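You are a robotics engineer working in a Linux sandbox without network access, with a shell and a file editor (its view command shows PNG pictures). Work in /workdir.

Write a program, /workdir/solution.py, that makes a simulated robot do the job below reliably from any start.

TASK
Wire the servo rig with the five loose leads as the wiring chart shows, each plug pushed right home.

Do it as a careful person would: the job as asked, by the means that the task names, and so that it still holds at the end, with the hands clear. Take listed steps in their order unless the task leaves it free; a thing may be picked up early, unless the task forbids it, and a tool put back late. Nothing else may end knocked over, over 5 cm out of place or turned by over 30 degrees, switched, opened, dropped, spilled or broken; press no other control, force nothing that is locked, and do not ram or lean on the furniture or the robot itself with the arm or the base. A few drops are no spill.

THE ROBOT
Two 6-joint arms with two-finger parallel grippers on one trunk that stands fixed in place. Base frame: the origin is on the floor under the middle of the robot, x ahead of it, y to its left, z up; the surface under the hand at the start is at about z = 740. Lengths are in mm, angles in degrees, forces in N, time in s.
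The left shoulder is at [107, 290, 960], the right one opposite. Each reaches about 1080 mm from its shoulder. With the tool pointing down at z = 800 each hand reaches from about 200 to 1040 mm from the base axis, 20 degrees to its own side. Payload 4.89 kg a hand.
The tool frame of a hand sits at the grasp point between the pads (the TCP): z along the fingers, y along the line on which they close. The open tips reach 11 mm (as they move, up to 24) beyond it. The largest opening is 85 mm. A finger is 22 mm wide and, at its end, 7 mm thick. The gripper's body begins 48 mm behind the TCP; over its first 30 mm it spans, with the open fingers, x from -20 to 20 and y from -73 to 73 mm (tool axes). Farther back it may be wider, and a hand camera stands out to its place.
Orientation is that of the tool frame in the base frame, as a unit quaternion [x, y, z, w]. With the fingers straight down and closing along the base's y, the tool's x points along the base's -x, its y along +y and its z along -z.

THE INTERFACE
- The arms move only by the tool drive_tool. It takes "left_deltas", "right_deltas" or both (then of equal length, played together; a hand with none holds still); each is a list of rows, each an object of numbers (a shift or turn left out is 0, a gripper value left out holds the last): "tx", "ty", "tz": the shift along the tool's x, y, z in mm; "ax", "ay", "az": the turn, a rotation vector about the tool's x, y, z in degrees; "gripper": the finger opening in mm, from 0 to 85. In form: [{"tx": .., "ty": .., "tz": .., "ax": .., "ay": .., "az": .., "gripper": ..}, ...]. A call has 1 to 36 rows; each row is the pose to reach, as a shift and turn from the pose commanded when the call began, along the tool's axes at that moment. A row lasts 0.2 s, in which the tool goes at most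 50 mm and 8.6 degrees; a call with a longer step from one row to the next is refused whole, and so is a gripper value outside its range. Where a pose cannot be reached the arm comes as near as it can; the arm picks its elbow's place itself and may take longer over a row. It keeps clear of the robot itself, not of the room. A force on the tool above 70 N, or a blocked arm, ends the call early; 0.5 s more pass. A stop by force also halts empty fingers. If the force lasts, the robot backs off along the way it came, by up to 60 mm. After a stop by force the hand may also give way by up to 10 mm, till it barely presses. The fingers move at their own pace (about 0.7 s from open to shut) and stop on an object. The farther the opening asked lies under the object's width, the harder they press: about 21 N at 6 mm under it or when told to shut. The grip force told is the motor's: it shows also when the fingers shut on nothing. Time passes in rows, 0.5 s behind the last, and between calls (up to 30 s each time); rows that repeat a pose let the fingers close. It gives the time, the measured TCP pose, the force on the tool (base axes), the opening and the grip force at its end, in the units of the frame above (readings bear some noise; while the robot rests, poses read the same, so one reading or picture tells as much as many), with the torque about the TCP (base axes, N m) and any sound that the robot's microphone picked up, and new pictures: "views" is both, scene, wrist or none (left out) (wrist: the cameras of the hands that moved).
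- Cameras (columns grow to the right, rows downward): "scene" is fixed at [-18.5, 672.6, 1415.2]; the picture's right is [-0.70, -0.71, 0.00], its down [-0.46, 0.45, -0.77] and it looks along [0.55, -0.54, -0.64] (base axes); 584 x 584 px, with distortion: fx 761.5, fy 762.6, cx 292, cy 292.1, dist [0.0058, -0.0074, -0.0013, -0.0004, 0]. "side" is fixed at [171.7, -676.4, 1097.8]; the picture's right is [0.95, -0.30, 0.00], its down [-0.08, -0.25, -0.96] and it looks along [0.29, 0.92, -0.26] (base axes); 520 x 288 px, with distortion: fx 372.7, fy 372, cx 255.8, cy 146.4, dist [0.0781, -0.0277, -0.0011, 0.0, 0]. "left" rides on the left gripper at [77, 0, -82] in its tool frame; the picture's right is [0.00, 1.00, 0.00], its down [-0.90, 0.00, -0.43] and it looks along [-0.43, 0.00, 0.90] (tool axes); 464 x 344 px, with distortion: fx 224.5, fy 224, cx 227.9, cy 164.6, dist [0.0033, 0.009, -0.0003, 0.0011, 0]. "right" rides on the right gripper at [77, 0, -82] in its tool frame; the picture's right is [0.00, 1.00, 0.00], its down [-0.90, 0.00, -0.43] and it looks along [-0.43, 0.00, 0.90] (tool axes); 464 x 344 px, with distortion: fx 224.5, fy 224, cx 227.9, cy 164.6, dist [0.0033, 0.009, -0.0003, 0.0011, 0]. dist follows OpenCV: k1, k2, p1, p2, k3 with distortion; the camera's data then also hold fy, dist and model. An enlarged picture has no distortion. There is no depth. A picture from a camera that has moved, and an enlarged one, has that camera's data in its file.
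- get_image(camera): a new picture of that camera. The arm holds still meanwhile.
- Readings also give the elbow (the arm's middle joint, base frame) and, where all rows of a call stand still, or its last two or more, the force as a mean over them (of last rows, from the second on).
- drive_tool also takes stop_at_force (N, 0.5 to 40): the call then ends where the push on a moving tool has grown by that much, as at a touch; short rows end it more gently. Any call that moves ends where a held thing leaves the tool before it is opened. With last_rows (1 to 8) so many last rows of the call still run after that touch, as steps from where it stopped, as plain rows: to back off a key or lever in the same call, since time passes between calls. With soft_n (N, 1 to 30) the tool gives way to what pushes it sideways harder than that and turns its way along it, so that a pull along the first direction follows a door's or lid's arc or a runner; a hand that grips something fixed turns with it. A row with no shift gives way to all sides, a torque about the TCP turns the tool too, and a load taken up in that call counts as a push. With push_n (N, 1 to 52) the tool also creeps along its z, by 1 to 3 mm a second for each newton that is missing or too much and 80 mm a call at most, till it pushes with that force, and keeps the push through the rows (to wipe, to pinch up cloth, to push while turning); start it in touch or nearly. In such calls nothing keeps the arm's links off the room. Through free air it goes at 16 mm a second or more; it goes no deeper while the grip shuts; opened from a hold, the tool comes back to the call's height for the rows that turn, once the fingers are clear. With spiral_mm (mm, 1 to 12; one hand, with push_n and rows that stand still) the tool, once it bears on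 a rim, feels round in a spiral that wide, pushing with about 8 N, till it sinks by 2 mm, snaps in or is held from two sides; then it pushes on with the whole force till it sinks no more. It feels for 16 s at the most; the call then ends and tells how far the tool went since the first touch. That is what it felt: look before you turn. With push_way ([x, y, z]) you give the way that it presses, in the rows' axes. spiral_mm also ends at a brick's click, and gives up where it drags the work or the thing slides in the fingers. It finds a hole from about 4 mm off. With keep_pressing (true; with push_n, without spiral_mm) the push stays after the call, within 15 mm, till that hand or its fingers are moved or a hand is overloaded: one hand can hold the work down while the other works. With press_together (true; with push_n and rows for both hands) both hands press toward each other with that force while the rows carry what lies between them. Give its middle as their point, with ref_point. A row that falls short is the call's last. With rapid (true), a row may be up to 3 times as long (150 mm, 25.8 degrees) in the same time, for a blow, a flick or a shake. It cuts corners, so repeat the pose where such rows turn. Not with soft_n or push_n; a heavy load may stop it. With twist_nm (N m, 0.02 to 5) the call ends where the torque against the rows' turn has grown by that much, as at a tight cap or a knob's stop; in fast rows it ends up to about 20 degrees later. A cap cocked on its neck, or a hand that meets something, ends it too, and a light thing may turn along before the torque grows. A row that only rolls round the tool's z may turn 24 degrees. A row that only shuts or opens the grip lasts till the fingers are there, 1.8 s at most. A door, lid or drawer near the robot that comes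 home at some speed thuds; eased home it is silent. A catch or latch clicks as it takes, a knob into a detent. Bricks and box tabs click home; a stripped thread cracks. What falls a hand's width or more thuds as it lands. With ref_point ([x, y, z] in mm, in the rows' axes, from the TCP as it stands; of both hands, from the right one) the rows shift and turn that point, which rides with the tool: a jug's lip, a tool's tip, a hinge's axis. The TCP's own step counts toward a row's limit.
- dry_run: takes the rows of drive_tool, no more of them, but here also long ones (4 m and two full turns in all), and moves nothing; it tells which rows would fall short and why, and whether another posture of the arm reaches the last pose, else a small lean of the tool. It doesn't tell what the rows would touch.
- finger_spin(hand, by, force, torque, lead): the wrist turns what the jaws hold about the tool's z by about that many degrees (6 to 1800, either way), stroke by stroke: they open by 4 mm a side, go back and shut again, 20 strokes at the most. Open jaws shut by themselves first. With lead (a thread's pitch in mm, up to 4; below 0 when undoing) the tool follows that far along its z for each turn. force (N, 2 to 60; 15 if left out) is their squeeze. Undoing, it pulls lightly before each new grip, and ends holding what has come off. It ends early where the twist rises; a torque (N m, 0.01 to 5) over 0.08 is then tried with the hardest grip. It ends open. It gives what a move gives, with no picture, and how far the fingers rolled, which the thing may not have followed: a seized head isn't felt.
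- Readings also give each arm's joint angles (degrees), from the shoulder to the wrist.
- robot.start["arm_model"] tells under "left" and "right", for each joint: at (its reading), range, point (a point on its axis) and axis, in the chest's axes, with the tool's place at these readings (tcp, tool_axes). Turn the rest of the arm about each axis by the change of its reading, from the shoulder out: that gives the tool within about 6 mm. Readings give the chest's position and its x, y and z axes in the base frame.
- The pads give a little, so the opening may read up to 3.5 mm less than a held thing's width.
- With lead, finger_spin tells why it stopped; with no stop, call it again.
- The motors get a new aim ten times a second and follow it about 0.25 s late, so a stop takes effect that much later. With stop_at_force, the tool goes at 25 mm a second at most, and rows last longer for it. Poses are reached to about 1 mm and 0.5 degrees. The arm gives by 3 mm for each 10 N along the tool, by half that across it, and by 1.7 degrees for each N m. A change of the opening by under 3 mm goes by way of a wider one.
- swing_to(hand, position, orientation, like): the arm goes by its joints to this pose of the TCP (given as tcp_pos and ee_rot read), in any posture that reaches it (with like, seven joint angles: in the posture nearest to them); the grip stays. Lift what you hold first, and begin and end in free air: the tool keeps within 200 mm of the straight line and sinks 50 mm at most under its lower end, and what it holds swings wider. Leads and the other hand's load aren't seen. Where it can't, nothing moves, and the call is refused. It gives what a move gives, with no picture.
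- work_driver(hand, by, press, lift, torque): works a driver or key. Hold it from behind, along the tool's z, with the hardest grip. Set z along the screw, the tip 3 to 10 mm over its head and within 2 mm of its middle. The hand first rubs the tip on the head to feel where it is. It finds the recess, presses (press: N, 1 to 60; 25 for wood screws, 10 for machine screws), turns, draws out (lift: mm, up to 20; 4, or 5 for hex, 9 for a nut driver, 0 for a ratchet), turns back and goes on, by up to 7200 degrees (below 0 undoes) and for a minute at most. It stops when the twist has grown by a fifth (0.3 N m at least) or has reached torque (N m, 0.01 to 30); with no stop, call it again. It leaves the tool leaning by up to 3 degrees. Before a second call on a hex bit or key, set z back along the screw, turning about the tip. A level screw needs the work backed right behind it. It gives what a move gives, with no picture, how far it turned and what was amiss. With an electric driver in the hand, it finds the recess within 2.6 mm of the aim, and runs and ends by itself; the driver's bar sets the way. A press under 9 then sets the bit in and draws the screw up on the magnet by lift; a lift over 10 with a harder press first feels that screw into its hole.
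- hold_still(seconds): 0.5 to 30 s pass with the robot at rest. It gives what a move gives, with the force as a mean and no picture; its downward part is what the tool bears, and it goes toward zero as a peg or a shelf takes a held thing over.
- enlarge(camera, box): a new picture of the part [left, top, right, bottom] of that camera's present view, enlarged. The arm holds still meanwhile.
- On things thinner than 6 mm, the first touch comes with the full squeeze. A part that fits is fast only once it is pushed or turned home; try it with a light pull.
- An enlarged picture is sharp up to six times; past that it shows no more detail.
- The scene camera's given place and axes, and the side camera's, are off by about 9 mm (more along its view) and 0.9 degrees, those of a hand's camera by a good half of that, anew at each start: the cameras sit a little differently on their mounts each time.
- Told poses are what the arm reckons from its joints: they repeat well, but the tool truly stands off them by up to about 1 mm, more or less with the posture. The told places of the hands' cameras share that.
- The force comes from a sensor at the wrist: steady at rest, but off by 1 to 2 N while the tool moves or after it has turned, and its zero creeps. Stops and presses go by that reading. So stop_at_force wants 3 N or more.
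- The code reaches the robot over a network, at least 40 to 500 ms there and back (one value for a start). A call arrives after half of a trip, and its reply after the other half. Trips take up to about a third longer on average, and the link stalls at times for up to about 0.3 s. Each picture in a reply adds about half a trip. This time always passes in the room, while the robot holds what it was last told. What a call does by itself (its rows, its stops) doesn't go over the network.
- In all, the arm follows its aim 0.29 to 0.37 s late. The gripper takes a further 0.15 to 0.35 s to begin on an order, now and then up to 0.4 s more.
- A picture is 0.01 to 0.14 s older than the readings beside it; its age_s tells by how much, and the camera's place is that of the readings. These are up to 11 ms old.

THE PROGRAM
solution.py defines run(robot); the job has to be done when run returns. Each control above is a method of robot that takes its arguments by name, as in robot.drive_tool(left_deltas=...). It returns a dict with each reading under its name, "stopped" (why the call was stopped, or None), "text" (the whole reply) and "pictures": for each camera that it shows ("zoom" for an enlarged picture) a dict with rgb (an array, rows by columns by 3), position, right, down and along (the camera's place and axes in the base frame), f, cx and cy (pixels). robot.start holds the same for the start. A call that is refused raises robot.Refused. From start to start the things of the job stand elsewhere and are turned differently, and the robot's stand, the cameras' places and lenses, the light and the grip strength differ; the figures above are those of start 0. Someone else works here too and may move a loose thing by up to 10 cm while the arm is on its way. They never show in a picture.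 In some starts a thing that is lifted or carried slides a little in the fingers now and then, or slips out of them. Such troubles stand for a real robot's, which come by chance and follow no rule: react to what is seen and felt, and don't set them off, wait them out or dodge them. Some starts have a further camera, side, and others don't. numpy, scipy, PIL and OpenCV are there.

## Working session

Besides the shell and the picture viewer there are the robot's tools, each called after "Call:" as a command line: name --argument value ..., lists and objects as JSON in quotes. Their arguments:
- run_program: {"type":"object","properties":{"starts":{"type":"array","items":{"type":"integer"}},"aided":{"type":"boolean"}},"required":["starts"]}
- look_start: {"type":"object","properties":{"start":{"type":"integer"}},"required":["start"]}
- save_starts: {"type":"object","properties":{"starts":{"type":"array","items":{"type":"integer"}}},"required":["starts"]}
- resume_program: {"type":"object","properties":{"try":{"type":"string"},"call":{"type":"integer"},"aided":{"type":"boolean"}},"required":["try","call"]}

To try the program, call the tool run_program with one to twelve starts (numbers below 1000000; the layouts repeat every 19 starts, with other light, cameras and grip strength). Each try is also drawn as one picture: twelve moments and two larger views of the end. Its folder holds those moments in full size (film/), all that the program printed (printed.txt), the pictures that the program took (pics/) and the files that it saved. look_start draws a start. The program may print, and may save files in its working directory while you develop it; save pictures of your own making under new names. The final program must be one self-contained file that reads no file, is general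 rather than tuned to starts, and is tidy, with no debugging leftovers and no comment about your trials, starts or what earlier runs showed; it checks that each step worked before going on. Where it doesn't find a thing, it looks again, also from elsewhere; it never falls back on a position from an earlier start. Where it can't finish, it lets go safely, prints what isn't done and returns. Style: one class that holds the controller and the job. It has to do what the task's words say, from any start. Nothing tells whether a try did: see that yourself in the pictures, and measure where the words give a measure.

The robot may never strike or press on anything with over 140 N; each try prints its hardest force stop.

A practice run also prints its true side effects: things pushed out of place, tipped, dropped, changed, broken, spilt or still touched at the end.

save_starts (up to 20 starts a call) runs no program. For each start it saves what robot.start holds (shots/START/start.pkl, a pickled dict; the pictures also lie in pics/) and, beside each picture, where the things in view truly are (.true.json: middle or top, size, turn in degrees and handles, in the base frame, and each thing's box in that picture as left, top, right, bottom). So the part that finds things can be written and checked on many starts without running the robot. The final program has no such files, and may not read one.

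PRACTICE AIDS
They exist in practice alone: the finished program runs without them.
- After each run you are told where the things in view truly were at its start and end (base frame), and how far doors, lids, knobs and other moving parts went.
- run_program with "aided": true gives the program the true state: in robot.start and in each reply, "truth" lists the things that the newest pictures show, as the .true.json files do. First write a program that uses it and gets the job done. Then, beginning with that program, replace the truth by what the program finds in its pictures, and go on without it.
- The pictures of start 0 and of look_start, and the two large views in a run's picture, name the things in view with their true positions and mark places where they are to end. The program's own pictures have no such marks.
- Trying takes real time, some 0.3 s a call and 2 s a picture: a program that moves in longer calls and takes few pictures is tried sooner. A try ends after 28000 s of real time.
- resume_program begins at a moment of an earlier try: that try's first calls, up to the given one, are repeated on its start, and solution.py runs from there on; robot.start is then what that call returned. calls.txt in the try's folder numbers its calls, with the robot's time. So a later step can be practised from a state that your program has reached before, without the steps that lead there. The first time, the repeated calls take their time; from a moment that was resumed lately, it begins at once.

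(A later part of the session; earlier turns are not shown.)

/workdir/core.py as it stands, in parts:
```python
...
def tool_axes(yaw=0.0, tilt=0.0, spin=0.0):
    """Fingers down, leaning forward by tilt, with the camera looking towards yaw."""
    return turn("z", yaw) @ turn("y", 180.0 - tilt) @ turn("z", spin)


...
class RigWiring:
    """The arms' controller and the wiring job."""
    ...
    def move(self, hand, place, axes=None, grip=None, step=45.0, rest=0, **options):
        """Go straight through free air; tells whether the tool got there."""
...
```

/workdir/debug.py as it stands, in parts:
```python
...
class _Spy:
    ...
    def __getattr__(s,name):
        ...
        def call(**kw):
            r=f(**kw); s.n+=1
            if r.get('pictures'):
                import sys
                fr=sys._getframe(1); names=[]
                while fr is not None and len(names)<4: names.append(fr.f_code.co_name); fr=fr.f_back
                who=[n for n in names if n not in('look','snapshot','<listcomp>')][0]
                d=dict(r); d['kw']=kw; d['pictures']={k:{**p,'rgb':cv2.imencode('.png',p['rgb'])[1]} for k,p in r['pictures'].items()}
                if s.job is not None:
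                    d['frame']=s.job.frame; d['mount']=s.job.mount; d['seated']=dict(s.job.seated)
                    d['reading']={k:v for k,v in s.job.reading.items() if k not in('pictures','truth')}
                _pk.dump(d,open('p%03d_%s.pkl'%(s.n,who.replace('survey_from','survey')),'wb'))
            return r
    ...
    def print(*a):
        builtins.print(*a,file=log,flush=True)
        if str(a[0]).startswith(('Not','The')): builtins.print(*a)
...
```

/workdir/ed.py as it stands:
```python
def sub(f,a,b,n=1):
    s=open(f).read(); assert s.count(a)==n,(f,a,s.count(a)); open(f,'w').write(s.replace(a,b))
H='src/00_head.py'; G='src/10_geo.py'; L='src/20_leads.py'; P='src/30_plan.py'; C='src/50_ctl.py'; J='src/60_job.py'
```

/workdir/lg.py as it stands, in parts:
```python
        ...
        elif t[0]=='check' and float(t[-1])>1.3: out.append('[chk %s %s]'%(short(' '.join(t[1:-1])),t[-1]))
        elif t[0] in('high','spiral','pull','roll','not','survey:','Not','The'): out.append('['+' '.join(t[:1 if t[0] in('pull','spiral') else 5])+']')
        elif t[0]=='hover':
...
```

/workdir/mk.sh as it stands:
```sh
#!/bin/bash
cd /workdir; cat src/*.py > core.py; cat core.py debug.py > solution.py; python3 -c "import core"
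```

View /workdir/v/a.png

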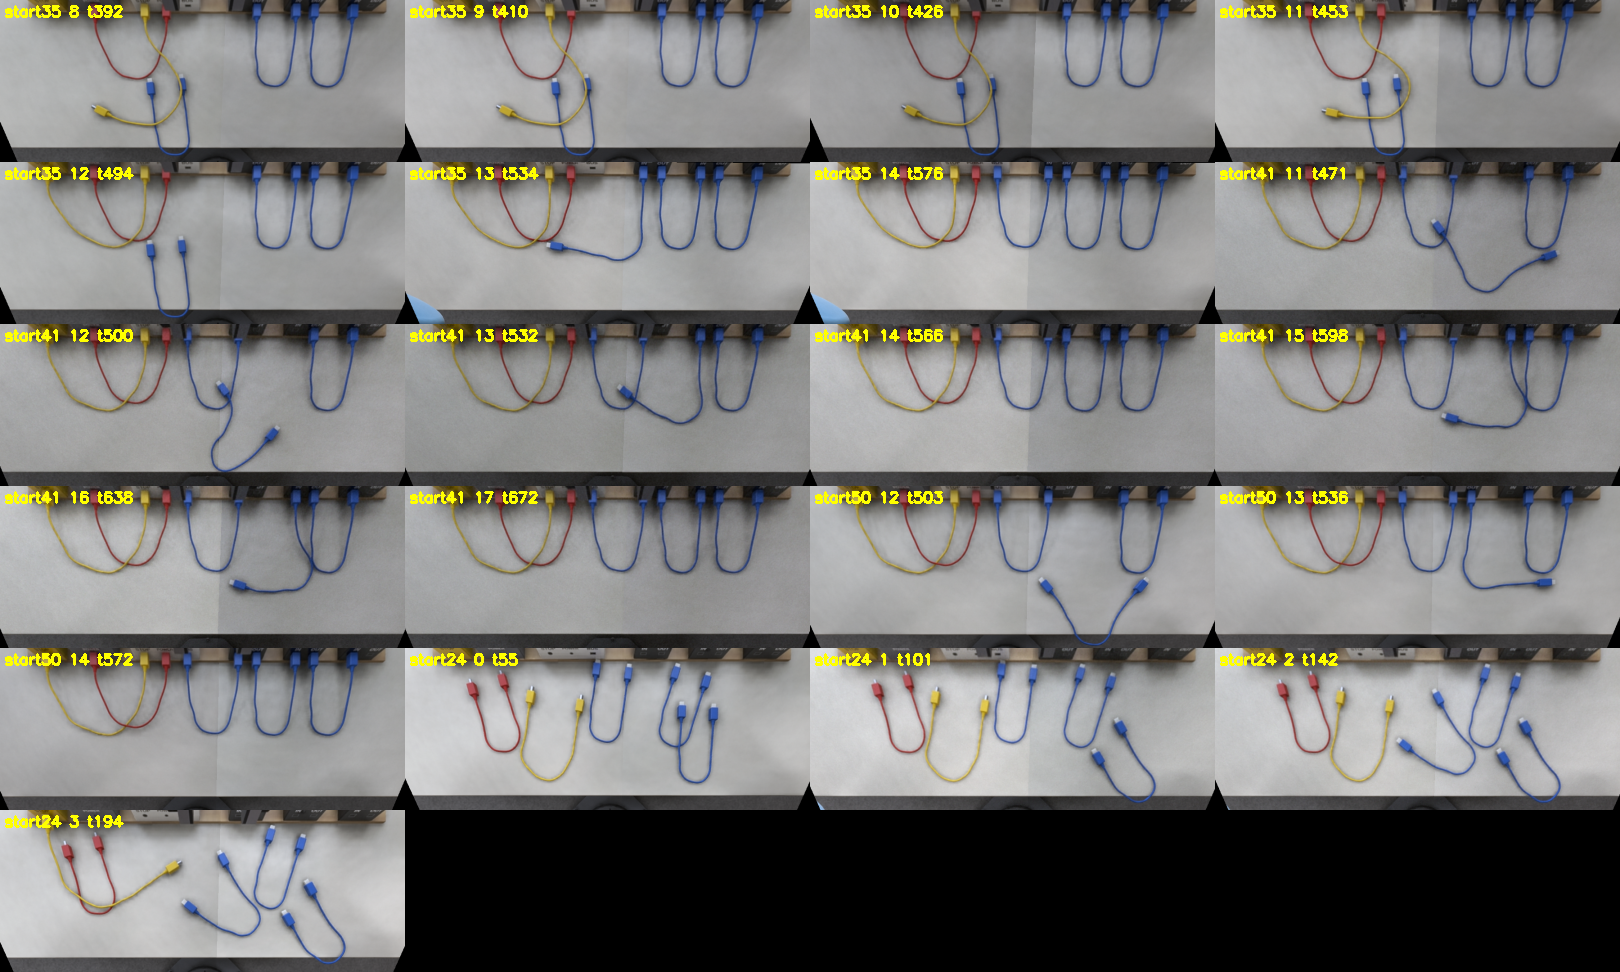

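```bash
cd /workdir && python3 - <<'E'
from ed import *
sub('debug.py',"            if r.get('pictures'):\n","""            if r.get('stopped') and name!='dry_run':
                import sys
                fr=sys._getframe(1); names=[]
                while fr is not None and len(names)<5: names.append(fr.f_code.co_name); fr=fr.f_back
                print('STOPPED',s.n,'<'.join(names[1:]),str(r['stopped'])[:110])
            if r.get('pictures'):
""")
sub('lg.py',"in('high',","in('STOPPED','high',")
E
./mk.sh; cat core.py > solution.py; cat >> solution.py <<'E'
def run(robot):
    j=RigWiring(robot); h='left'
    j.move(h,(400,250,860),tool_axes())
    first=True
    for z in (765,):
      for yaw in (0,60,-60,120,-120,170,-170):
        line=[]
        for y in (-100,0,100,200,290,380,480):
            ok=None
            for x in (320,300,280,260,240,220,200):
                start,tool=j.aim[h]
                rows=[]
                for share,zz in ((0.5,860),(1,860),(1,z)):
                    p=start+share*(np.array([x,y,0])-start); p[2]=zz
                    r=np.r_[(p-start)@tool,Rotation.from_matrix(tool.T@tool_axes(yaw*share)).as_rotvec(degrees=True)]
                    rows.append(dict(zip(("tx","ty","tz","ax","ay","az"),map(float,r))))
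                r=robot.dry_run(left_deltas=rows)
                bad='short' in r['text'] and 'no row' not in r['text'].lower()
                if first or (bad and yaw==0 and y in(0,290)): print(x,y,{k:v for k,v in r.items() if k!='pictures'}); first=False
                if bad: break
                ok=x
            line.append(ok)
        print(z,yaw,line)
    print(robot.start['arm_model']['left'])
E
```

```text
(no output)
```

Call:
run_program --starts '[24]' --aided true

```text
start 24: the program ran to its end; ended at 48 s after 182 calls; force stops 0; side effects: none; picture: runs/021_start24/film.png
truly, at the start (base frame, mm): yellow lead middle [312.0, 143.0, 743.0]; yellow plug middle [427.0, 179.0, 747.0], turned -100.0 degrees; yellow plug middle [408.0, 70.0, 747.0], turned -100.0 degrees; red lead middle [363.0, 248.0, 743.0]; red plug middle [444.0, 307.0, 747.0], turned -74.0 degrees; red plug middle [463.0, 239.0, 747.0], turned -74.0 degrees; blue lead middle [390.0, 12.0, 743.0]; blue plug middle [487.0, 34.0, 747.0], turned -98.0 degrees; blue plug middle [477.0, -36.0, 747.0], turned -98.0 degrees; blue lead middle [379.0, -147.0, 743.0]; blue plug middle [478.0, -139.0, 747.0], turned -106.0 degrees; blue plug middle [459.0, -206.0, 747.0], turned -106.0 degrees; blue lead middle [299.0, -186.0, 744.0]; blue plug middle [394.0, -153.0, 747.0], turned -92.0 degrees; blue plug middle [389.0, -224.0, 747.0], turned -91.0 degrees; rig stop button middle [548.0, 335.0, 813.0], slid to -0.0 (shut 0.0, open 5.0)
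truly, at the end (base frame, mm): yellow lead middle [312.0, 143.0, 743.0]; yellow plug middle [427.0, 179.0, 747.0], turned -100.0 degrees; yellow plug middle [408.0, 70.0, 747.0], turned -100.0 degrees; red lead middle [363.0, 248.0, 743.0]; red plug middle [444.0, 307.0, 747.0], turned -74.0 degrees; red plug middle [463.0, 239.0, 747.0], turned -74.0 degrees; blue lead middle [390.0, 12.0, 743.0]; blue plug middle [487.0, 34.0, 747.0], turned -98.0 degrees; blue plug middle [477.0, -36.0, 747.0], turned -98.0 degrees; blue lead middle [379.0, -147.0, 743.0]; blue plug middle [478.0, -139.0, 747.0], turned -106.0 degrees; blue plug middle [459.0, -206.0, 747.0], turned -106.0 degrees; blue lead middle [299.0, -186.0, 744.0]; blue plug middle [394.0, -153.0, 747.0], turned -92.0 degrees; blue plug middle [389.0, -224.0, 747.0], turned -91.0 degrees; rig stop button middle [548.0, 335.0, 813.0], slid to -0.0 (shut 0.0, open 5.0)
truly, parts that move: rig stop button slides from 0 (shut) to 5 (open) mm: -0 at the start, -0 to -0 on the way, -0 at the end
': [[333.0, -3.0, 742.0], [456.0, -33.0, 747.0], [466.0, 37.0, 747.0], [345.0, 42.0, 742.0]], 'top_z': 747.0}, {'name': 'blue plug', 'centre': [487.0, 34.0, 747.0], 'size': [16.0, 14.0, 46.0], 'yaw': -98.0, 'tilt': 90, 'foot_top_z': [740.0, 754.0]}, {'name': 'blue plug', 'centre': [477.0, -36.0, 747.0], 'size': [16.0, 14.0, 46.0], 'yaw': -98.0, 'tilt': 90, 'foot_top_z': [740.0, 754.0]}, {'name': 'blue lead', 'centre': [379.0, -147.0, 743.0], 'corners': [[322.0, -153.0, 742.0], [439.0, -201.0, 747.0], [458.0, -133.0, 747.0], [339.0, -111.0, 742.0]], 'top_z': 747.0}, {'name': 'blue plug', 'centre': [478.0, -139.0, 747.0], 'size': [16.0, 14.0, 46.0], 'yaw': -106.0, 'tilt': 90, 'foot_top_z': [740.0, 754.0]}, {'name': 'blue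 plug', 'centre': [459.0, -206.0, 747.0], 'size': [16.0, 14.0, 46.0], 'yaw': -106.0, 'tilt': 90, 'foot_top_z': [740.0, 754.0]}, {'name': 'blue lead', 'centre': [299.0, -186.0, 744.0], 'corners': [[247.0, -209.0, 742.0], [368.0, -224.0, 747.0], [373.0, -153.0, 748.0], [252.0, -159.0, 744.0]], 'top_z': 748.0}, {'name': 'blue plug', 'centre': [394.0, -153.0, 747.0], 'size': [16.0, 14.0, 46.0], 'yaw': -92.0, 'tilt': 88, 'foot_top_z': [740.0, 755.0]}, {'name': 'blue plug', 'centre': [389.0, -224.0, 747.0], 'size': [16.0, 14.0, 46.0], 'yaw': -91.0, 'tilt': 90, 'foot_top_z': [740.0, 754.0]}, {'name': 'rig stop button', 'centre': [548.0, 335.0, 813.0], 'handles': [[548.0, 335.0, 820.0]], 'moves': 'slides', 'axis': [0.0, 0.0, -1.0], 'now': -0.0, 'shut_open': [0.0, 5.0]}]}
765 0 [200, 200, 200, 240, 320, None, None]
765 60 [240, 240, 240, 240, 320, None, None]
765 -60 [240, 240, 240, 240, 320, None, None]
765 120 [260, 240, 240, 240, 320, None, None]
765 -120 [240, 240, 240, 240, 320, None, None]
765 170 [None, None, None, None, 320, None, None]
765 -170 [200, 200, 200, 240, 320, None, None]
{'at': [6.06, -3.15, 0.0, 101.6, 98.47, 90.0, 6.07], 'range': [[-170.0, 170.0], [-95.0, 112.0], [0.0, 0.0], [2.0, 164.0], [-66.0, 273.0], [-170.0, 170.0], [-175.0, 175.0]], 'point': [[60.0, 420.0, 0.0], [45.4, 282.8, 0.0], [45.4, 282.8, 0.0], [36.1, 415.5, 424.4], [421.6, 374.5, 366.7], [408.2, 248.2, 366.7], [507.7, 237.7, 266.8]], 'axis': [[0.0, 0.0, -1.0], [0.1056, 0.9944, 0.0], [0.0, 0.0, 0.0], [0.1056, 0.9944, 0.0], [-0.1056, -0.9944, 0.0], [0.9944, -0.1056, 0.0003], [-0.0003, 0.0, 1.0]], 'slides': [False, False, False, False, False, False, False], 'tcp': [507.7, 237.7, 124.7], 'tool_axes': [[-1.0, -0.0001, -0.0003], [-0.0001, 1.0, 0.0], [0.0003, 0.0, -1.0]]}
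```

```bash
cd /workdir && ./mk.sh && wc -l src/*.py debug.py && cat src/00_head.py src/10_geo.py
```

```text
   77 src/00_head.py
  216 src/10_geo.py
  259 src/20_leads.py
  366 src/30_plan.py
  151 src/50_ctl.py
  334 src/60_job.py
   40 debug.py
 1443 total
"""Wire the servo rig as its chart shows, with the two hand cameras as the only eyes.

Each hand first calibrates its camera on the rig's sockets. It then repeats one cycle: survey
the table, choose a plug, grip it, push it into its socket, and check the result.

Lengths are in mm and angles in degrees. The rig's frame has its origin on the table under the
middle of the socket faces, with x into the sockets, y to the left and z up. A plug's frame has
its origin in the middle of the body, with x towards the metal tip.
"""
import collections
import functools
import itertools
from types import SimpleNamespace

import cv2
import numpy as np
from scipy import ndimage
from scipy.optimize import least_squares
from scipy.spatial.distance import cdist
from scipy.spatial.transform import Rotation

# The rig: each socket's place along it and how its mouth looks.
SOCKETS = {
    "STOP": (335, "wide hole"),
    "BATTERY POWER": (235, "ringed hole"),
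    "CONTROLLER STOP": (130, "wide hole"),
    "CONTROLLER POWER": (85, "narrow hole"),
    "CONTROLLER BUS": (40, "slot"),
    "SHOULDER IN": (-66, "ringed slot"),
    "SHOULDER OUT": (-104, "ringed slot"),
    "ELBOW IN": (-186, "ringed slot"),
    "ELBOW OUT": (-224, "ringed slot"),
    "WRIST IN": (-306, "ringed slot"),
    "WRIST OUT": (-344, "ringed slot"),
}
SOCKET_HEIGHT = 30.0
TABLE_EDGE = -295.0
LANDMARKS = [("red", (39, 335, 77)), ("orange", (64, -93, 66)),
             ("orange", (65, -205, 66)), ("orange", (64, -317, 66))]

# The wiring chart: the lead's colour, its left socket and its right socket.
CHART = [
    ("yellow", "STOP", "CONTROLLER STOP"),
    ("red", "BATTERY POWER", "CONTROLLER POWER"),
    ("blue", "CONTROLLER BUS", "SHOULDER IN"),
    ("blue", "SHOULDER OUT", "ELBOW IN"),
    ("blue", "ELBOW OUT", "WRIST IN"),
]
SOCKET_COLOURS = {socket: colour for colour, *sockets in CHART for socket in sockets}

# The leads.
BODY = np.array([26.0, 16.0, 14.0])
BOOT_END = -23.0
TIP_LENGTH = {"yellow": 12.0, "red": 12.0, "blue": 10.0}
CABLE_LENGTH = {"yellow": 360.0, "red": 300.0, "blue": 300.0}
CABLE_RADIUS = 1.8

# The robot.
TABLE_Z = 740.0
UP = np.array([0.0, 0.0, 1.0])
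BASE_FRAME = (np.zeros(3), np.eye(3))
SIDES = {"left": 1, "right": -1}
HANDS = {"yellow": "left", "red": "left", "blue": "right"}
CAMERA_PLACE = np.array([77.0, 0.0, -82.0])
CAMERA_AXIS = np.array([-0.43, 0.0, 0.903])
FINGER_REACH = 24.0
HOVER_BOX = (150, 85, 306, 205)
GRIP_BOX = (178, 160, 278, 270)
PULL_HEIGHT = 17.0
WRIST_RANGE = 135.0
# The hand as boxes: back, front, reach past the pad's face, and height over the fingertips.
HAND_OUTLINE = [(-11, 11, 7, 0), (-7.5, 7.5, 14, 6), (-15, 15, 33, 38), (-20, 20, 55, 60),
                (-105, -50, 25, 80)]

# The planner's cost of a plug that cannot be gripped where it lies.
BLOCKED = 10.0
MOST_STEPS = 45


# ---------------------------------------------------------------- geometry

def turn(axis, degrees):
    return cv2.Rodrigues(np.radians(degrees) * np.eye(3)["xyz".index(axis)])[0]


def wrap(degrees):
    return (degrees + 180.0) % 360.0 - 180.0


def direction(degrees):
    angle = np.radians(degrees)
    return np.stack([np.cos(angle), np.sin(angle)], -1)


def bearing(vectors):
    return np.degrees(np.arctan2(vectors[..., 1], vectors[..., 0]))


def changed(thing, **changes):
    return SimpleNamespace(**{**vars(thing), **changes})


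def tool_axes(yaw=0.0, tilt=0.0, spin=0.0):
    """Fingers down, leaning forward by tilt, with the camera looking towards yaw."""
    return turn("z", yaw) @ turn("y", 180.0 - tilt) @ turn("z", spin)


def rig_frame(pose):
    """Origin and axes of the rig from its x, y, z and yaw."""
    return np.array(pose[:3]), turn("z", pose[3])


def socket_place(name):
    return np.array([0.0, SOCKETS[name][0], SOCKET_HEIGHT])


def make_view(picture):
    """A picture with its camera's data, in the base frame."""
    u, _, vt = np.linalg.svd(np.array([picture[k] for k in ("right", "down", "along")], float).T)
    return SimpleNamespace(
        rgb=np.asarray(picture["rgb"], np.float32), place=np.array(picture["position"], float),
        axes=u @ vt, focal=np.array([picture["f"], picture.get("fy", picture["f"])]),
        centre=np.array([picture["cx"], picture["cy"]]), dist=picture.get("dist"))


def reframe(view, origin, axes, mount=np.zeros(6)):
    """The view in another frame, with the camera moved by its mounting error."""
    place = view.place + view.axes @ mount[:3]
    camera_axes = view.axes @ Rotation.from_rotvec(mount[3:], degrees=True).as_matrix()
    return changed(view, place=(place - origin) @ axes, axes=axes.T @ camera_axes)


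def project(view, points):
    local = (np.asarray(points, float) - view.place) @ view.axes
    depth = np.maximum(local[..., 2], 1e-3)
    x, y = local[..., 0] / depth, local[..., 1] / depth
    if view.dist is not None:
        k1, k2, p1, p2, k3 = view.dist[:5]
        r = np.minimum(x * x + y * y, 4.0)
        gain = 1 + r * (k1 + r * (k2 + r * k3))
        x, y = (x * gain + 2 * p1 * x * y + p2 * (r + 2 * x * x),
                y * gain + 2 * p2 * x * y + p1 * (r + 2 * y * y))
    return np.stack([x, y], -1) * view.focal + view.centre


def in_picture(view, pixels, margin=0.0):
    size = np.array(view.rgb.shape[1::-1]) - 1
    return np.all((pixels >= margin) & (pixels <= size - margin), -1)


def sample(image, pixels):
    pixels = np.clip(pixels, -1e4, 1e4).astype(np.float32)
    return cv2.remap(image, pixels[..., 0], pixels[..., 1], cv2.INTER_LINEAR)


def plane_points(xs, ys, z):
    """A level grid, indexed by x and then y."""
    x, y = np.meshgrid(xs, ys, indexing="ij")
    return np.stack([x, y, np.full(x.shape, float(z))], -1)


def seen_at_height(eye, point, z):
    """Where the line of sight through a point meets the level z."""
    return (eye + (point - eye) * (z - eye[2]) / (point[2] - eye[2]))[:2]


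# ---------------------------------------------------------------- colours

def balance(rgb):
    """Scale the channels so that the table, the largest pale thing in view, comes out grey."""
    pixels = rgb[::3, ::3].reshape(-1, 3)
    top, low = pixels.max(1), pixels.min(1)
    pale = pixels[(low > 0.6 * top) & (top > 0.55 * np.percentile(top, 85))]
    if len(pale) < 100:
        return rgb
    grey = np.median(pale, 0)
    return rgb * (grey.mean() / grey).astype(np.float32)


def colour_strength(rgb, colour):
    """How strongly each pixel has the colour: 0 on the table, about 0.5 on a thing of it."""
    r, g, b = np.moveaxis(rgb, -1, 0)
    excess = {"blue": np.minimum(b - r, 2.5 * (b - g)),
              "red": r - g - 2 * np.maximum(g - b, 0),
              "yellow": np.minimum(r, g) - b - np.maximum(r - 1.15 * g, 0),
              "orange": np.minimum(1.5 * (r - 1.2 * g), 3 * (g - b))}[colour]
    return excess / (rgb.max(-1) + 25.0)


# ---------------------------------------------------------------- finding the rig

def landmark_blobs(view, colour, height):
    """Middles of the blobs of a colour that have the size of the button or of a servo's horn."""
    xs, ys = np.arange(250.0, 950.0, 2), np.arange(-750.0, 750.0, 2)
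    strength = colour_strength(balance(view.rgb), colour)
    mask = sample(strength, project(view, plane_points(xs, ys, TABLE_Z + height))) > 0.25
    mask = ndimage.binary_opening(ndimage.binary_closing(mask, np.ones((3, 3))), np.ones((3, 3)))
    _, _, stats, middles = cv2.connectedComponentsWithStats(mask.astype(np.uint8))
    return [np.array([xs[0] + 2 * row, ys[0] + 2 * column])
            for (column, row), area in zip(middles[1:], stats[1:, 4] * 4) if 250 < area < 1600]


def locate_rig(views):
    """The rig's rough pose from the stop button and the three horns, or None."""
    model = np.array([complex(*place[:2]) for _, place in LANDMARKS])
    kinds = {(colour, place[2]) for colour, place in LANDMARKS}
    blobs = {colour: np.array([complex(*middle) for view in views
                               for middle in landmark_blobs(view, colour, height)])
             for colour, height in kinds}
    found = [blobs[colour] for colour, _ in LANDMARKS]
    if not all(len(candidates) for candidates in found):
        return None
    best, best_miss = None, 14.0
    for button, horn in itertools.product(found[0], found[-1]):
        heading = np.exp(1j * np.angle((horn - button) / (model[-1] - model[0])))
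        expected = (button + horn) / 2 + heading * (model - (model[0] + model[-1]) / 2)
        nearest = np.array([c[np.argmin(abs(c - e))] for c, e in zip(found, expected)])
        miss = abs(nearest - expected).max()
        if miss < best_miss:
            origin = (nearest - heading * model).mean()
            best = np.array([origin.real, origin.imag, TABLE_Z, np.degrees(np.angle(heading))])
            best_miss = miss
    return best


FACE_STEP = 0.25


def mouth_template(kind):
    """The look of a socket's mouth from the front."""
    z, y = np.mgrid[-28:29, -38:39] * FACE_STEP
    if "slot" in kind:
        outside = np.maximum(abs(y) - 5.8, abs(z) - 3.55)
    else:
        outside = np.hypot(y, z) - (4.6 if kind == "wide hole" else 3.35)
    hole = np.clip(0.5 - outside / FACE_STEP, 0, 1)
    ring = np.clip(1.7 - abs(outside - 0.3) / FACE_STEP, 0, 1)
    look = {"ringed slot": ring - 0.08 * hole, "ringed hole": ring - 0.7 * hole}.get(kind, -hole)
    return cv2.GaussianBlur(look.astype(np.float32), (0, 0), 1.4)


def mouth_scores(view, name, reach):
    """How well the socket's mouth fits at each shift along the face (rows: up, columns: left)."""
    template = mouth_template(SOCKETS[name][1])
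    rows, columns = np.array(template.shape) // 2 + int(reach / FACE_STEP)
    z, y = np.mgrid[-rows:rows + 1, -columns:columns + 1] * FACE_STEP
    pixels = project(view, socket_place(name) + np.stack([0 * y, y, z], -1))
    face = sample(view.rgb.mean(-1), pixels)
    return cv2.matchTemplate(face, template, cv2.TM_CCOEFF_NORMED)


def find_mouths(view, reach):
    """Pixels of the sockets' mouths, sought as one pattern within reach of where they should be."""
    names = [n for n in SOCKETS if in_picture(view, project(view, socket_place(n)), 18)]
    if not names:
        return {}
    scores = {name: mouth_scores(view, name, reach) for name in names}
    slack = 2 * int(min(reach, 3.5) / FACE_STEP) + 1
    pattern = sum(np.maximum(ndimage.maximum_filter(s, slack), 0) ** 2 for s in scores.values())
    near = ndimage.maximum_filter(pattern == pattern.max(), slack)
    mouths = {}
    for name, score in scores.items():
        row, column = np.unravel_index(np.argmax(score * near), score.shape)
        if score[row, column] > 0.5 and 0 < min(row, column) and max(row, column) < len(score) - 1:
            patch = score[row - 1:row + 2, column - 1:column + 2]
            peak = np.array([column + peak_shift(patch[1]), row + peak_shift(patch[:, 1])])
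            shift = (peak - len(score) // 2) * FACE_STEP
            mouths[name] = project(view, socket_place(name) + np.r_[0, shift])
    return mouths


def peak_shift(three):
    bend = three[0] - 2 * three[1] + three[2]
    return float(np.clip(0.5 * (three[0] - three[2]) / min(bend, -1e-6), -1, 1))


def adjust(sightings, state, rough_pose):
    """Fit the rig's pose (4 values) and the camera's mounting error (6) to sighted mouths."""
    prior = np.r_[rough_pose, np.zeros(6)]
    spread = np.array([12, 12, 1.5, 1.5, 4, 4, 4, 0.6, 0.6, 0.6])

    def misses(values):
        parts = [np.zeros(0)]
        for view, mouths in sightings:
            if mouths:
                seen = reframe(view, *rig_frame(values[:4]), values[4:])
                pixels = project(seen, [socket_place(name) for name in mouths])
                parts.append((pixels - list(mouths.values())).ravel())
        return np.concatenate(parts)

    fit = least_squares(lambda v: np.r_[misses(v) / 0.4, 0.6 * (v - prior) / spread], state,
                        loss="soft_l1", x_scale=spread)
    return fit.x, abs(misses(fit.x))
```

```bash
cd /workdir && cat src/20_leads.py
```

```text
# ---------------------------------------------------------------- finding plugs

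def top_view(views, xs, ys, z):
    """Views from one place joined into a picture of the level z (rows: x, columns: y)."""
    points, step, eye = plane_points(xs, ys, z), xs[1] - xs[0], views[0].place
    rgb = np.zeros(points.shape, np.float32)
    for view in views:
        pixels = project(view, points)
        inside = in_picture(view, pixels)
        rgb[inside] = sample(balance(view.rgb), pixels)[inside]
    return SimpleNamespace(
        rgb=rgb, place=eye, axes=np.array([[0.0, 1, 0], [1, 0, 0], [0, 0, -1]]), dist=None,
        focal=np.full(2, (eye[2] - z) / step), centre=(eye[1::-1] - [ys[0], xs[0]]) / step,
        xs=xs, ys=ys, z=z)


def colour_mask(rgb, colour):
    """0 off the colour and 1 on it, with soft edges."""
    return np.clip((colour_strength(rgb, colour) - 0.1) / 0.2, 0, 1)


def map_value(image, top, points):
    """A top view's image at points (x, y) of its level."""
    step = top.xs[1] - top.xs[0]
    cells = (np.asarray(points) - [top.xs[0], top.ys[0]]) / step
    return ndimage.map_coordinates(image, np.moveaxis(cells, -1, 0), order=1)


def outline_distance(view, pixels, place, axes):
    """Signed distance (mm) of pixels from the outline of a plug's body and boot."""
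    rounding = 1.5
    corners = np.array(list(itertools.product((-1, 1), repeat=3))) * (BODY / 2 - rounding)
    spine = np.array([[-13.0, 0, 0], [BOOT_END + 0.5, 0, 0], [BOOT_END - 20, 0, 0]])
    points = place + np.vstack([corners, spine]) @ axes.T
    image = project(view, points)
    scale = view.focal.mean() / ((points - view.place) @ view.axes[:, 2])

    def from_segment(a, b):
        share = np.clip((pixels - a) @ (b - a) / max((b - a) @ (b - a), 1e-9), 0, 1)
        return np.linalg.norm(pixels - a - share[:, None] * (b - a), axis=1), share

    hull = image[cv2.convexHull(image[:8].astype(np.float32), returnPoints=False).ravel()]
    edges = list(zip(hull, np.roll(hull, -1, 0)))
    inside = np.all([(pixels - a) @ [a[1] - b[1], b[0] - a[0]] >= 0 for a, b in edges], 0)
    body = np.min([from_segment(a, b)[0] for a, b in edges], 0) * np.where(inside, -1, 1)
    boot, share = from_segment(image[8], image[9])
    cable, _ = from_segment(image[9], image[10])
    return np.min([body / scale[:8].mean() - rounding, cable / scale[9] - CABLE_RADIUS,
                   boot / scale[8:10].mean() - (4.0 - 1.5 * share) + 0.7 * (share >= 1)], 0)


def plug_axes(heading, pitch=0.0):
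    return turn("z", heading) @ turn("y", pitch)


def fit_plug(view, mask, guess, spread):
    """Fit a plug's outline to a colour mask.

    The pose is x, y, z, heading and pitch; spread says how far each may be off (0: it is known).
    Gives the pose and the share of the outline's inside that has the colour.
    """
    guess, spread = np.array(guess, float), np.array(spread, float)
    free, pose = spread > 0, guess.copy()
    pixel = ((guess[:3] - view.place) @ view.axes[:, 2]) / view.focal.mean()

    def distance(pixels, values):
        pose[free] = values
        return outline_distance(view, pixels, pose[:3], plug_axes(*pose[3:]))

    def around(blur):
        stride, radius = max(1, int(blur / pixel)), int(42 / pixel)
        middle = project(view, pose[:3]).astype(int)
        grid = np.mgrid[-radius:radius:stride, -radius:radius:stride].reshape(2, -1).T + middle
        cut = project(view, pose[:3] + plug_axes(*pose[3:]) @ [BOOT_END - 5, 0, 0])
        grid = grid[in_picture(view, grid) & ((grid - cut) @ (middle - cut) > 0)]
        return grid, distance(grid, pose[free]), mask[grid[:, 1], grid[:, 0]]

    for blur in (1.5, max(0.3, 0.7 * pixel)):
        grid, outside, seen = around(blur)
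        band = abs(outside) < 5 * blur
        if band.sum() < 30:
            return guess, 0.0
        grid, seen = grid[band], seen[band]
        weight = 40 / np.sqrt(len(seen))

        def misses(values):
            drawn = 0.5 - 0.5 * np.tanh(distance(grid, values) / blur)
            return np.r_[weight * (drawn - seen), 0.3 * (values - guess[free]) / spread[free]]

        pose[free] = least_squares(misses, pose[free], x_scale=spread[free], method="lm",
                                   xtol=1e-5, ftol=1e-4, max_nfev=80).x
    _, outside, seen = around(1.0)
    return pose, float(seen[outside < -0.5].mean()) if (outside < -0.5).any() else 0.0


def plug_template(heading):
    """Weights that respond to a plug's body and boot, and not to cables."""
    x, y = np.mgrid[-30:31, -30:31]
    cos, sin = direction(heading)
    along, across = x * cos + y * sin, abs(y * cos - x * sin)
    body = (abs(along) <= 12) & (across <= 7)
    boot = (along < -15) & (along > -29) & (across <= 2)
    shoulders = (along < -19) & (along > -27) & (across > 6) & (across < 11)
    front = (along > 17) & (along < 24) & (across < 8)
    sides = (abs(along) <= 12) & (across > 11) & (across < 16)
    parts = ((body, 0.8), (boot, 0.2), (shoulders, -0.1), (front, -0.2), (sides, -0.25))
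    return sum(part * weight / part.sum() for part, weight in parts).astype(np.float32)


def find_plugs(top, mask, count, known):
    """Poses of up to count more plugs that lie on the table, in a top view of 1 mm a pixel.

    Where a cable of another colour may hide a part of a plug, the mask counts half.
    """
    if count == 0:
        return []
    colourful = np.ptp(top.rgb, axis=-1) > 0.3 * (top.rgb.max(-1) + 25)
    beside = ndimage.maximum_filter(mask, 13) * colourful * (top.xs[:, None] < -8)
    mask = np.maximum(mask, 0.5 * beside).astype(np.float32)
    for plug in known:
        outside = outline_distance(top, np.c_[columns, rows], plug.pose[:3], plug_axes(0))
        mask[rows[outside < 3], columns[outside < 3]] = 0
    headings = np.arange(-180, 180, 10)
    responses = np.array([cv2.filter2D(mask, -1, plug_template(h)) for h in headings])
    best, x, y = responses.max(0), *np.meshgrid(top.xs, top.ys, indexing="ij")
    plugs = []
    while len(plugs) < count and best.max() > 0.4:
        row, column = np.unravel_index(best.argmax(), best.shape)
        guess = [top.xs[row], top.ys[column], BODY[2] / 2,
                 headings[responses[:, row, column].argmax()], 0]
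        pose, cover = fit_plug(top, mask, guess, (3, 3, 0, 10, 0))
        best[np.hypot(x - guess[0], y - guess[1]) < 14] = 0
        if cover > 0.55 and all(np.linalg.norm(pose[:2] - p[:2]) > 13 for p in plugs):
            plugs.append(pose)
    return plugs


def fit_seated(view, mask, home):
    """Fit a plug in a socket by its rear alone, as the rig may have the same colour."""
    row = int(project(view, home[:3] - [5, 0, 0])[1])
    return fit_plug(changed(view, rgb=view.rgb[:row]), mask, home, (3, 3, 0, 0, 0))


def shortfall(view, mask, home):
    """How far a plug's rear is from that of a plug at home; infinite if there is none."""
    pose, cover = fit_seated(view, mask, home)
    return max(home[0] - pose[0], 0.6 * abs(pose[1] - home[1])) if cover > 0.5 else np.inf


# ---------------------------------------------------------------- tracing cables

TRACE_STEP = 4.0


def boot_end(top, pose):
    """Where a plug's cable begins in a top view."""
    return seen_at_height(top.place, pose[:3] + plug_axes(*pose[3:]) @ [BOOT_END, 0, 0], top.z)


def follow_cable(top, toll, start, ends, length):
    """The likeliest course of a cable of about this length from one plug to each of some others.

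    A beam search that pays toll for every step off the cable's colour, and also for bending.
    A course may be short of the length, at a price, as it passes over a tight kink.
    Gives (cost, points, total turn) by the end's index.
    """
    bends = np.arange(-25.0, 26.0, 5.0)
    places, headings = boot_end(top, start)[None], np.array([start[3] + 180.0])
    costs, trail, courses = np.zeros(1), [], {}
    goals = [boot_end(top, end) for end in ends]
    for count in range(1, int(1.15 * length / TRACE_STEP)):
        parents = np.repeat(np.arange(len(costs)), len(bends))
        bend = np.tile(bends, len(costs))
        headings = headings[parents] + bend
        steps = TRACE_STEP * direction(headings)
        places = places[parents] + steps
        costs = costs[parents] + (bend / 16) ** 2 + 2 + sum(
            map_value(toll - 1, top, places - share * steps) for share in (0, 0.5))
        order = np.argsort(costs)[:12000]
        cells = np.round(np.c_[places / 1.5, headings / 10][order]) @ [1e6, 1e3, 1]
        keep = order[np.sort(np.unique(cells, return_index=True)[1])[:1200]]
        places, headings, costs = places[keep], headings[keep], costs[keep]
        trail.append((places, parents[keep]))
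        if count * TRACE_STEP < 0.6 * length:
            continue
        excess = max((count * TRACE_STEP - length) / 7.0, -6.0)
        for index, (goal, end) in enumerate(zip(goals, ends)):
            gap, kink = np.linalg.norm(places - goal, axis=1), wrap(end[3] - headings)
            total = costs + (gap / 2.5) ** 2 + (kink / 20) ** 2 + excess ** 2
            state = int(total.argmin())
            if total[state] < courses.get(index, [np.inf])[0]:
                cost, whole_turn = total[state], headings[state] + kink[state] - start[3] - 180
                points = []
                for earlier, links in reversed(trail):
                    points.append(earlier[state])
                    state = links[state]
                courses[index] = (cost, np.array([boot_end(top, start)] + points[::-1]), whole_turn)
    return courses


def pairings(items):
    """All ways to split the items into pairs."""
    if not items:
        yield []
    for partner in items[1:]:
        for rest in pairings([item for item in items[1:] if item != partner]):
            yield [(items[0], partner)] + rest


def trace_leads(top, masks, colour, plugs, earlier):
    """Join the plugs of one colour in pairs by their cables; gives the leads and how sure it is.

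    Pairs that lie as one of the earlier leads lay are favoured, the more so once plugged in.
    """
    ridge = cv2.GaussianBlur(np.maximum(colour_strength(top.rgb, colour), 0), (0, 0), 1.0)
    level = np.maximum(ndimage.maximum_filter(ridge, 7), 0.15)
    hidden = np.max([mask for other, mask in masks.items() if other != colour], 0)
    toll = np.clip(1 - ridge / level, 0, 1) * (1 - 0.6 * hidden)
    courses = {}
    for a in range(len(plugs) - 1):
        found = follow_cable(top, toll, plugs[a].pose, [p.pose for p in plugs[a + 1:]],
                             CABLE_LENGTH[colour])
        courses.update({(a, a + 1 + k): course for k, course in found.items()})

    def novelty(pair):
        moves = [sum(np.linalg.norm(plugs[k].pose[:2] - end.pose[:2]) for k, end in zip(pair, ends))
                 for lead in earlier for ends in (lead.ends, lead.ends[::-1])]
        return min(moves + [120]) / (3 if all(plugs[k].socket for k in pair) else 10)

    def cost(pairs):
        shared = sum((np.linalg.norm(courses[p][1][:, None] - courses[q][1], axis=2).min(1) < 2.6)
                     .sum() for p, q in itertools.combinations(pairs, 2))
        return sum(courses[pair][0] + novelty(pair) for pair in pairs) + 1.5 * shared

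    ranked = sorted((cost(pairs), pairs) for pairs in pairings(list(range(len(plugs)))))
    leads = []
    for a, b in ranked[0][1]:
        cost, points, whole_turn = courses[a, b]
        leads.append(SimpleNamespace(colour=colour, ends=[plugs[a], plugs[b]], course=points,
                                     turn=whole_turn, cost=cost))
    return leads, ranked[1][0] - ranked[0][0] if len(ranked) > 1 else np.inf


def resample(points, count):
    where = np.linspace(0, len(points) - 1, count)
    return np.stack([np.interp(where, np.arange(len(points)), axis) for axis in points.T], -1)


def cable_glow(top, lead):
    """How vivid a cable is at each point of its course: 1, but less where it is hidden or shaded."""
    vivid = colour_strength(top.rgb, lead.colour) * (top.rgb.max(-1) + 25)
    fine = resample(lead.course, 4 * len(lead.course))
    across = direction(bearing(np.gradient(fine, axis=0)) + 90)
    seen = np.max([map_value(vivid, top, fine + shift * across) for shift in (-0.8, 0, 0.8)], 0)
    glow = seen / np.maximum(ndimage.percentile_filter(seen, 70, 41), 20)
    return ndimage.minimum_filter(glow, 9)[2::4]
```

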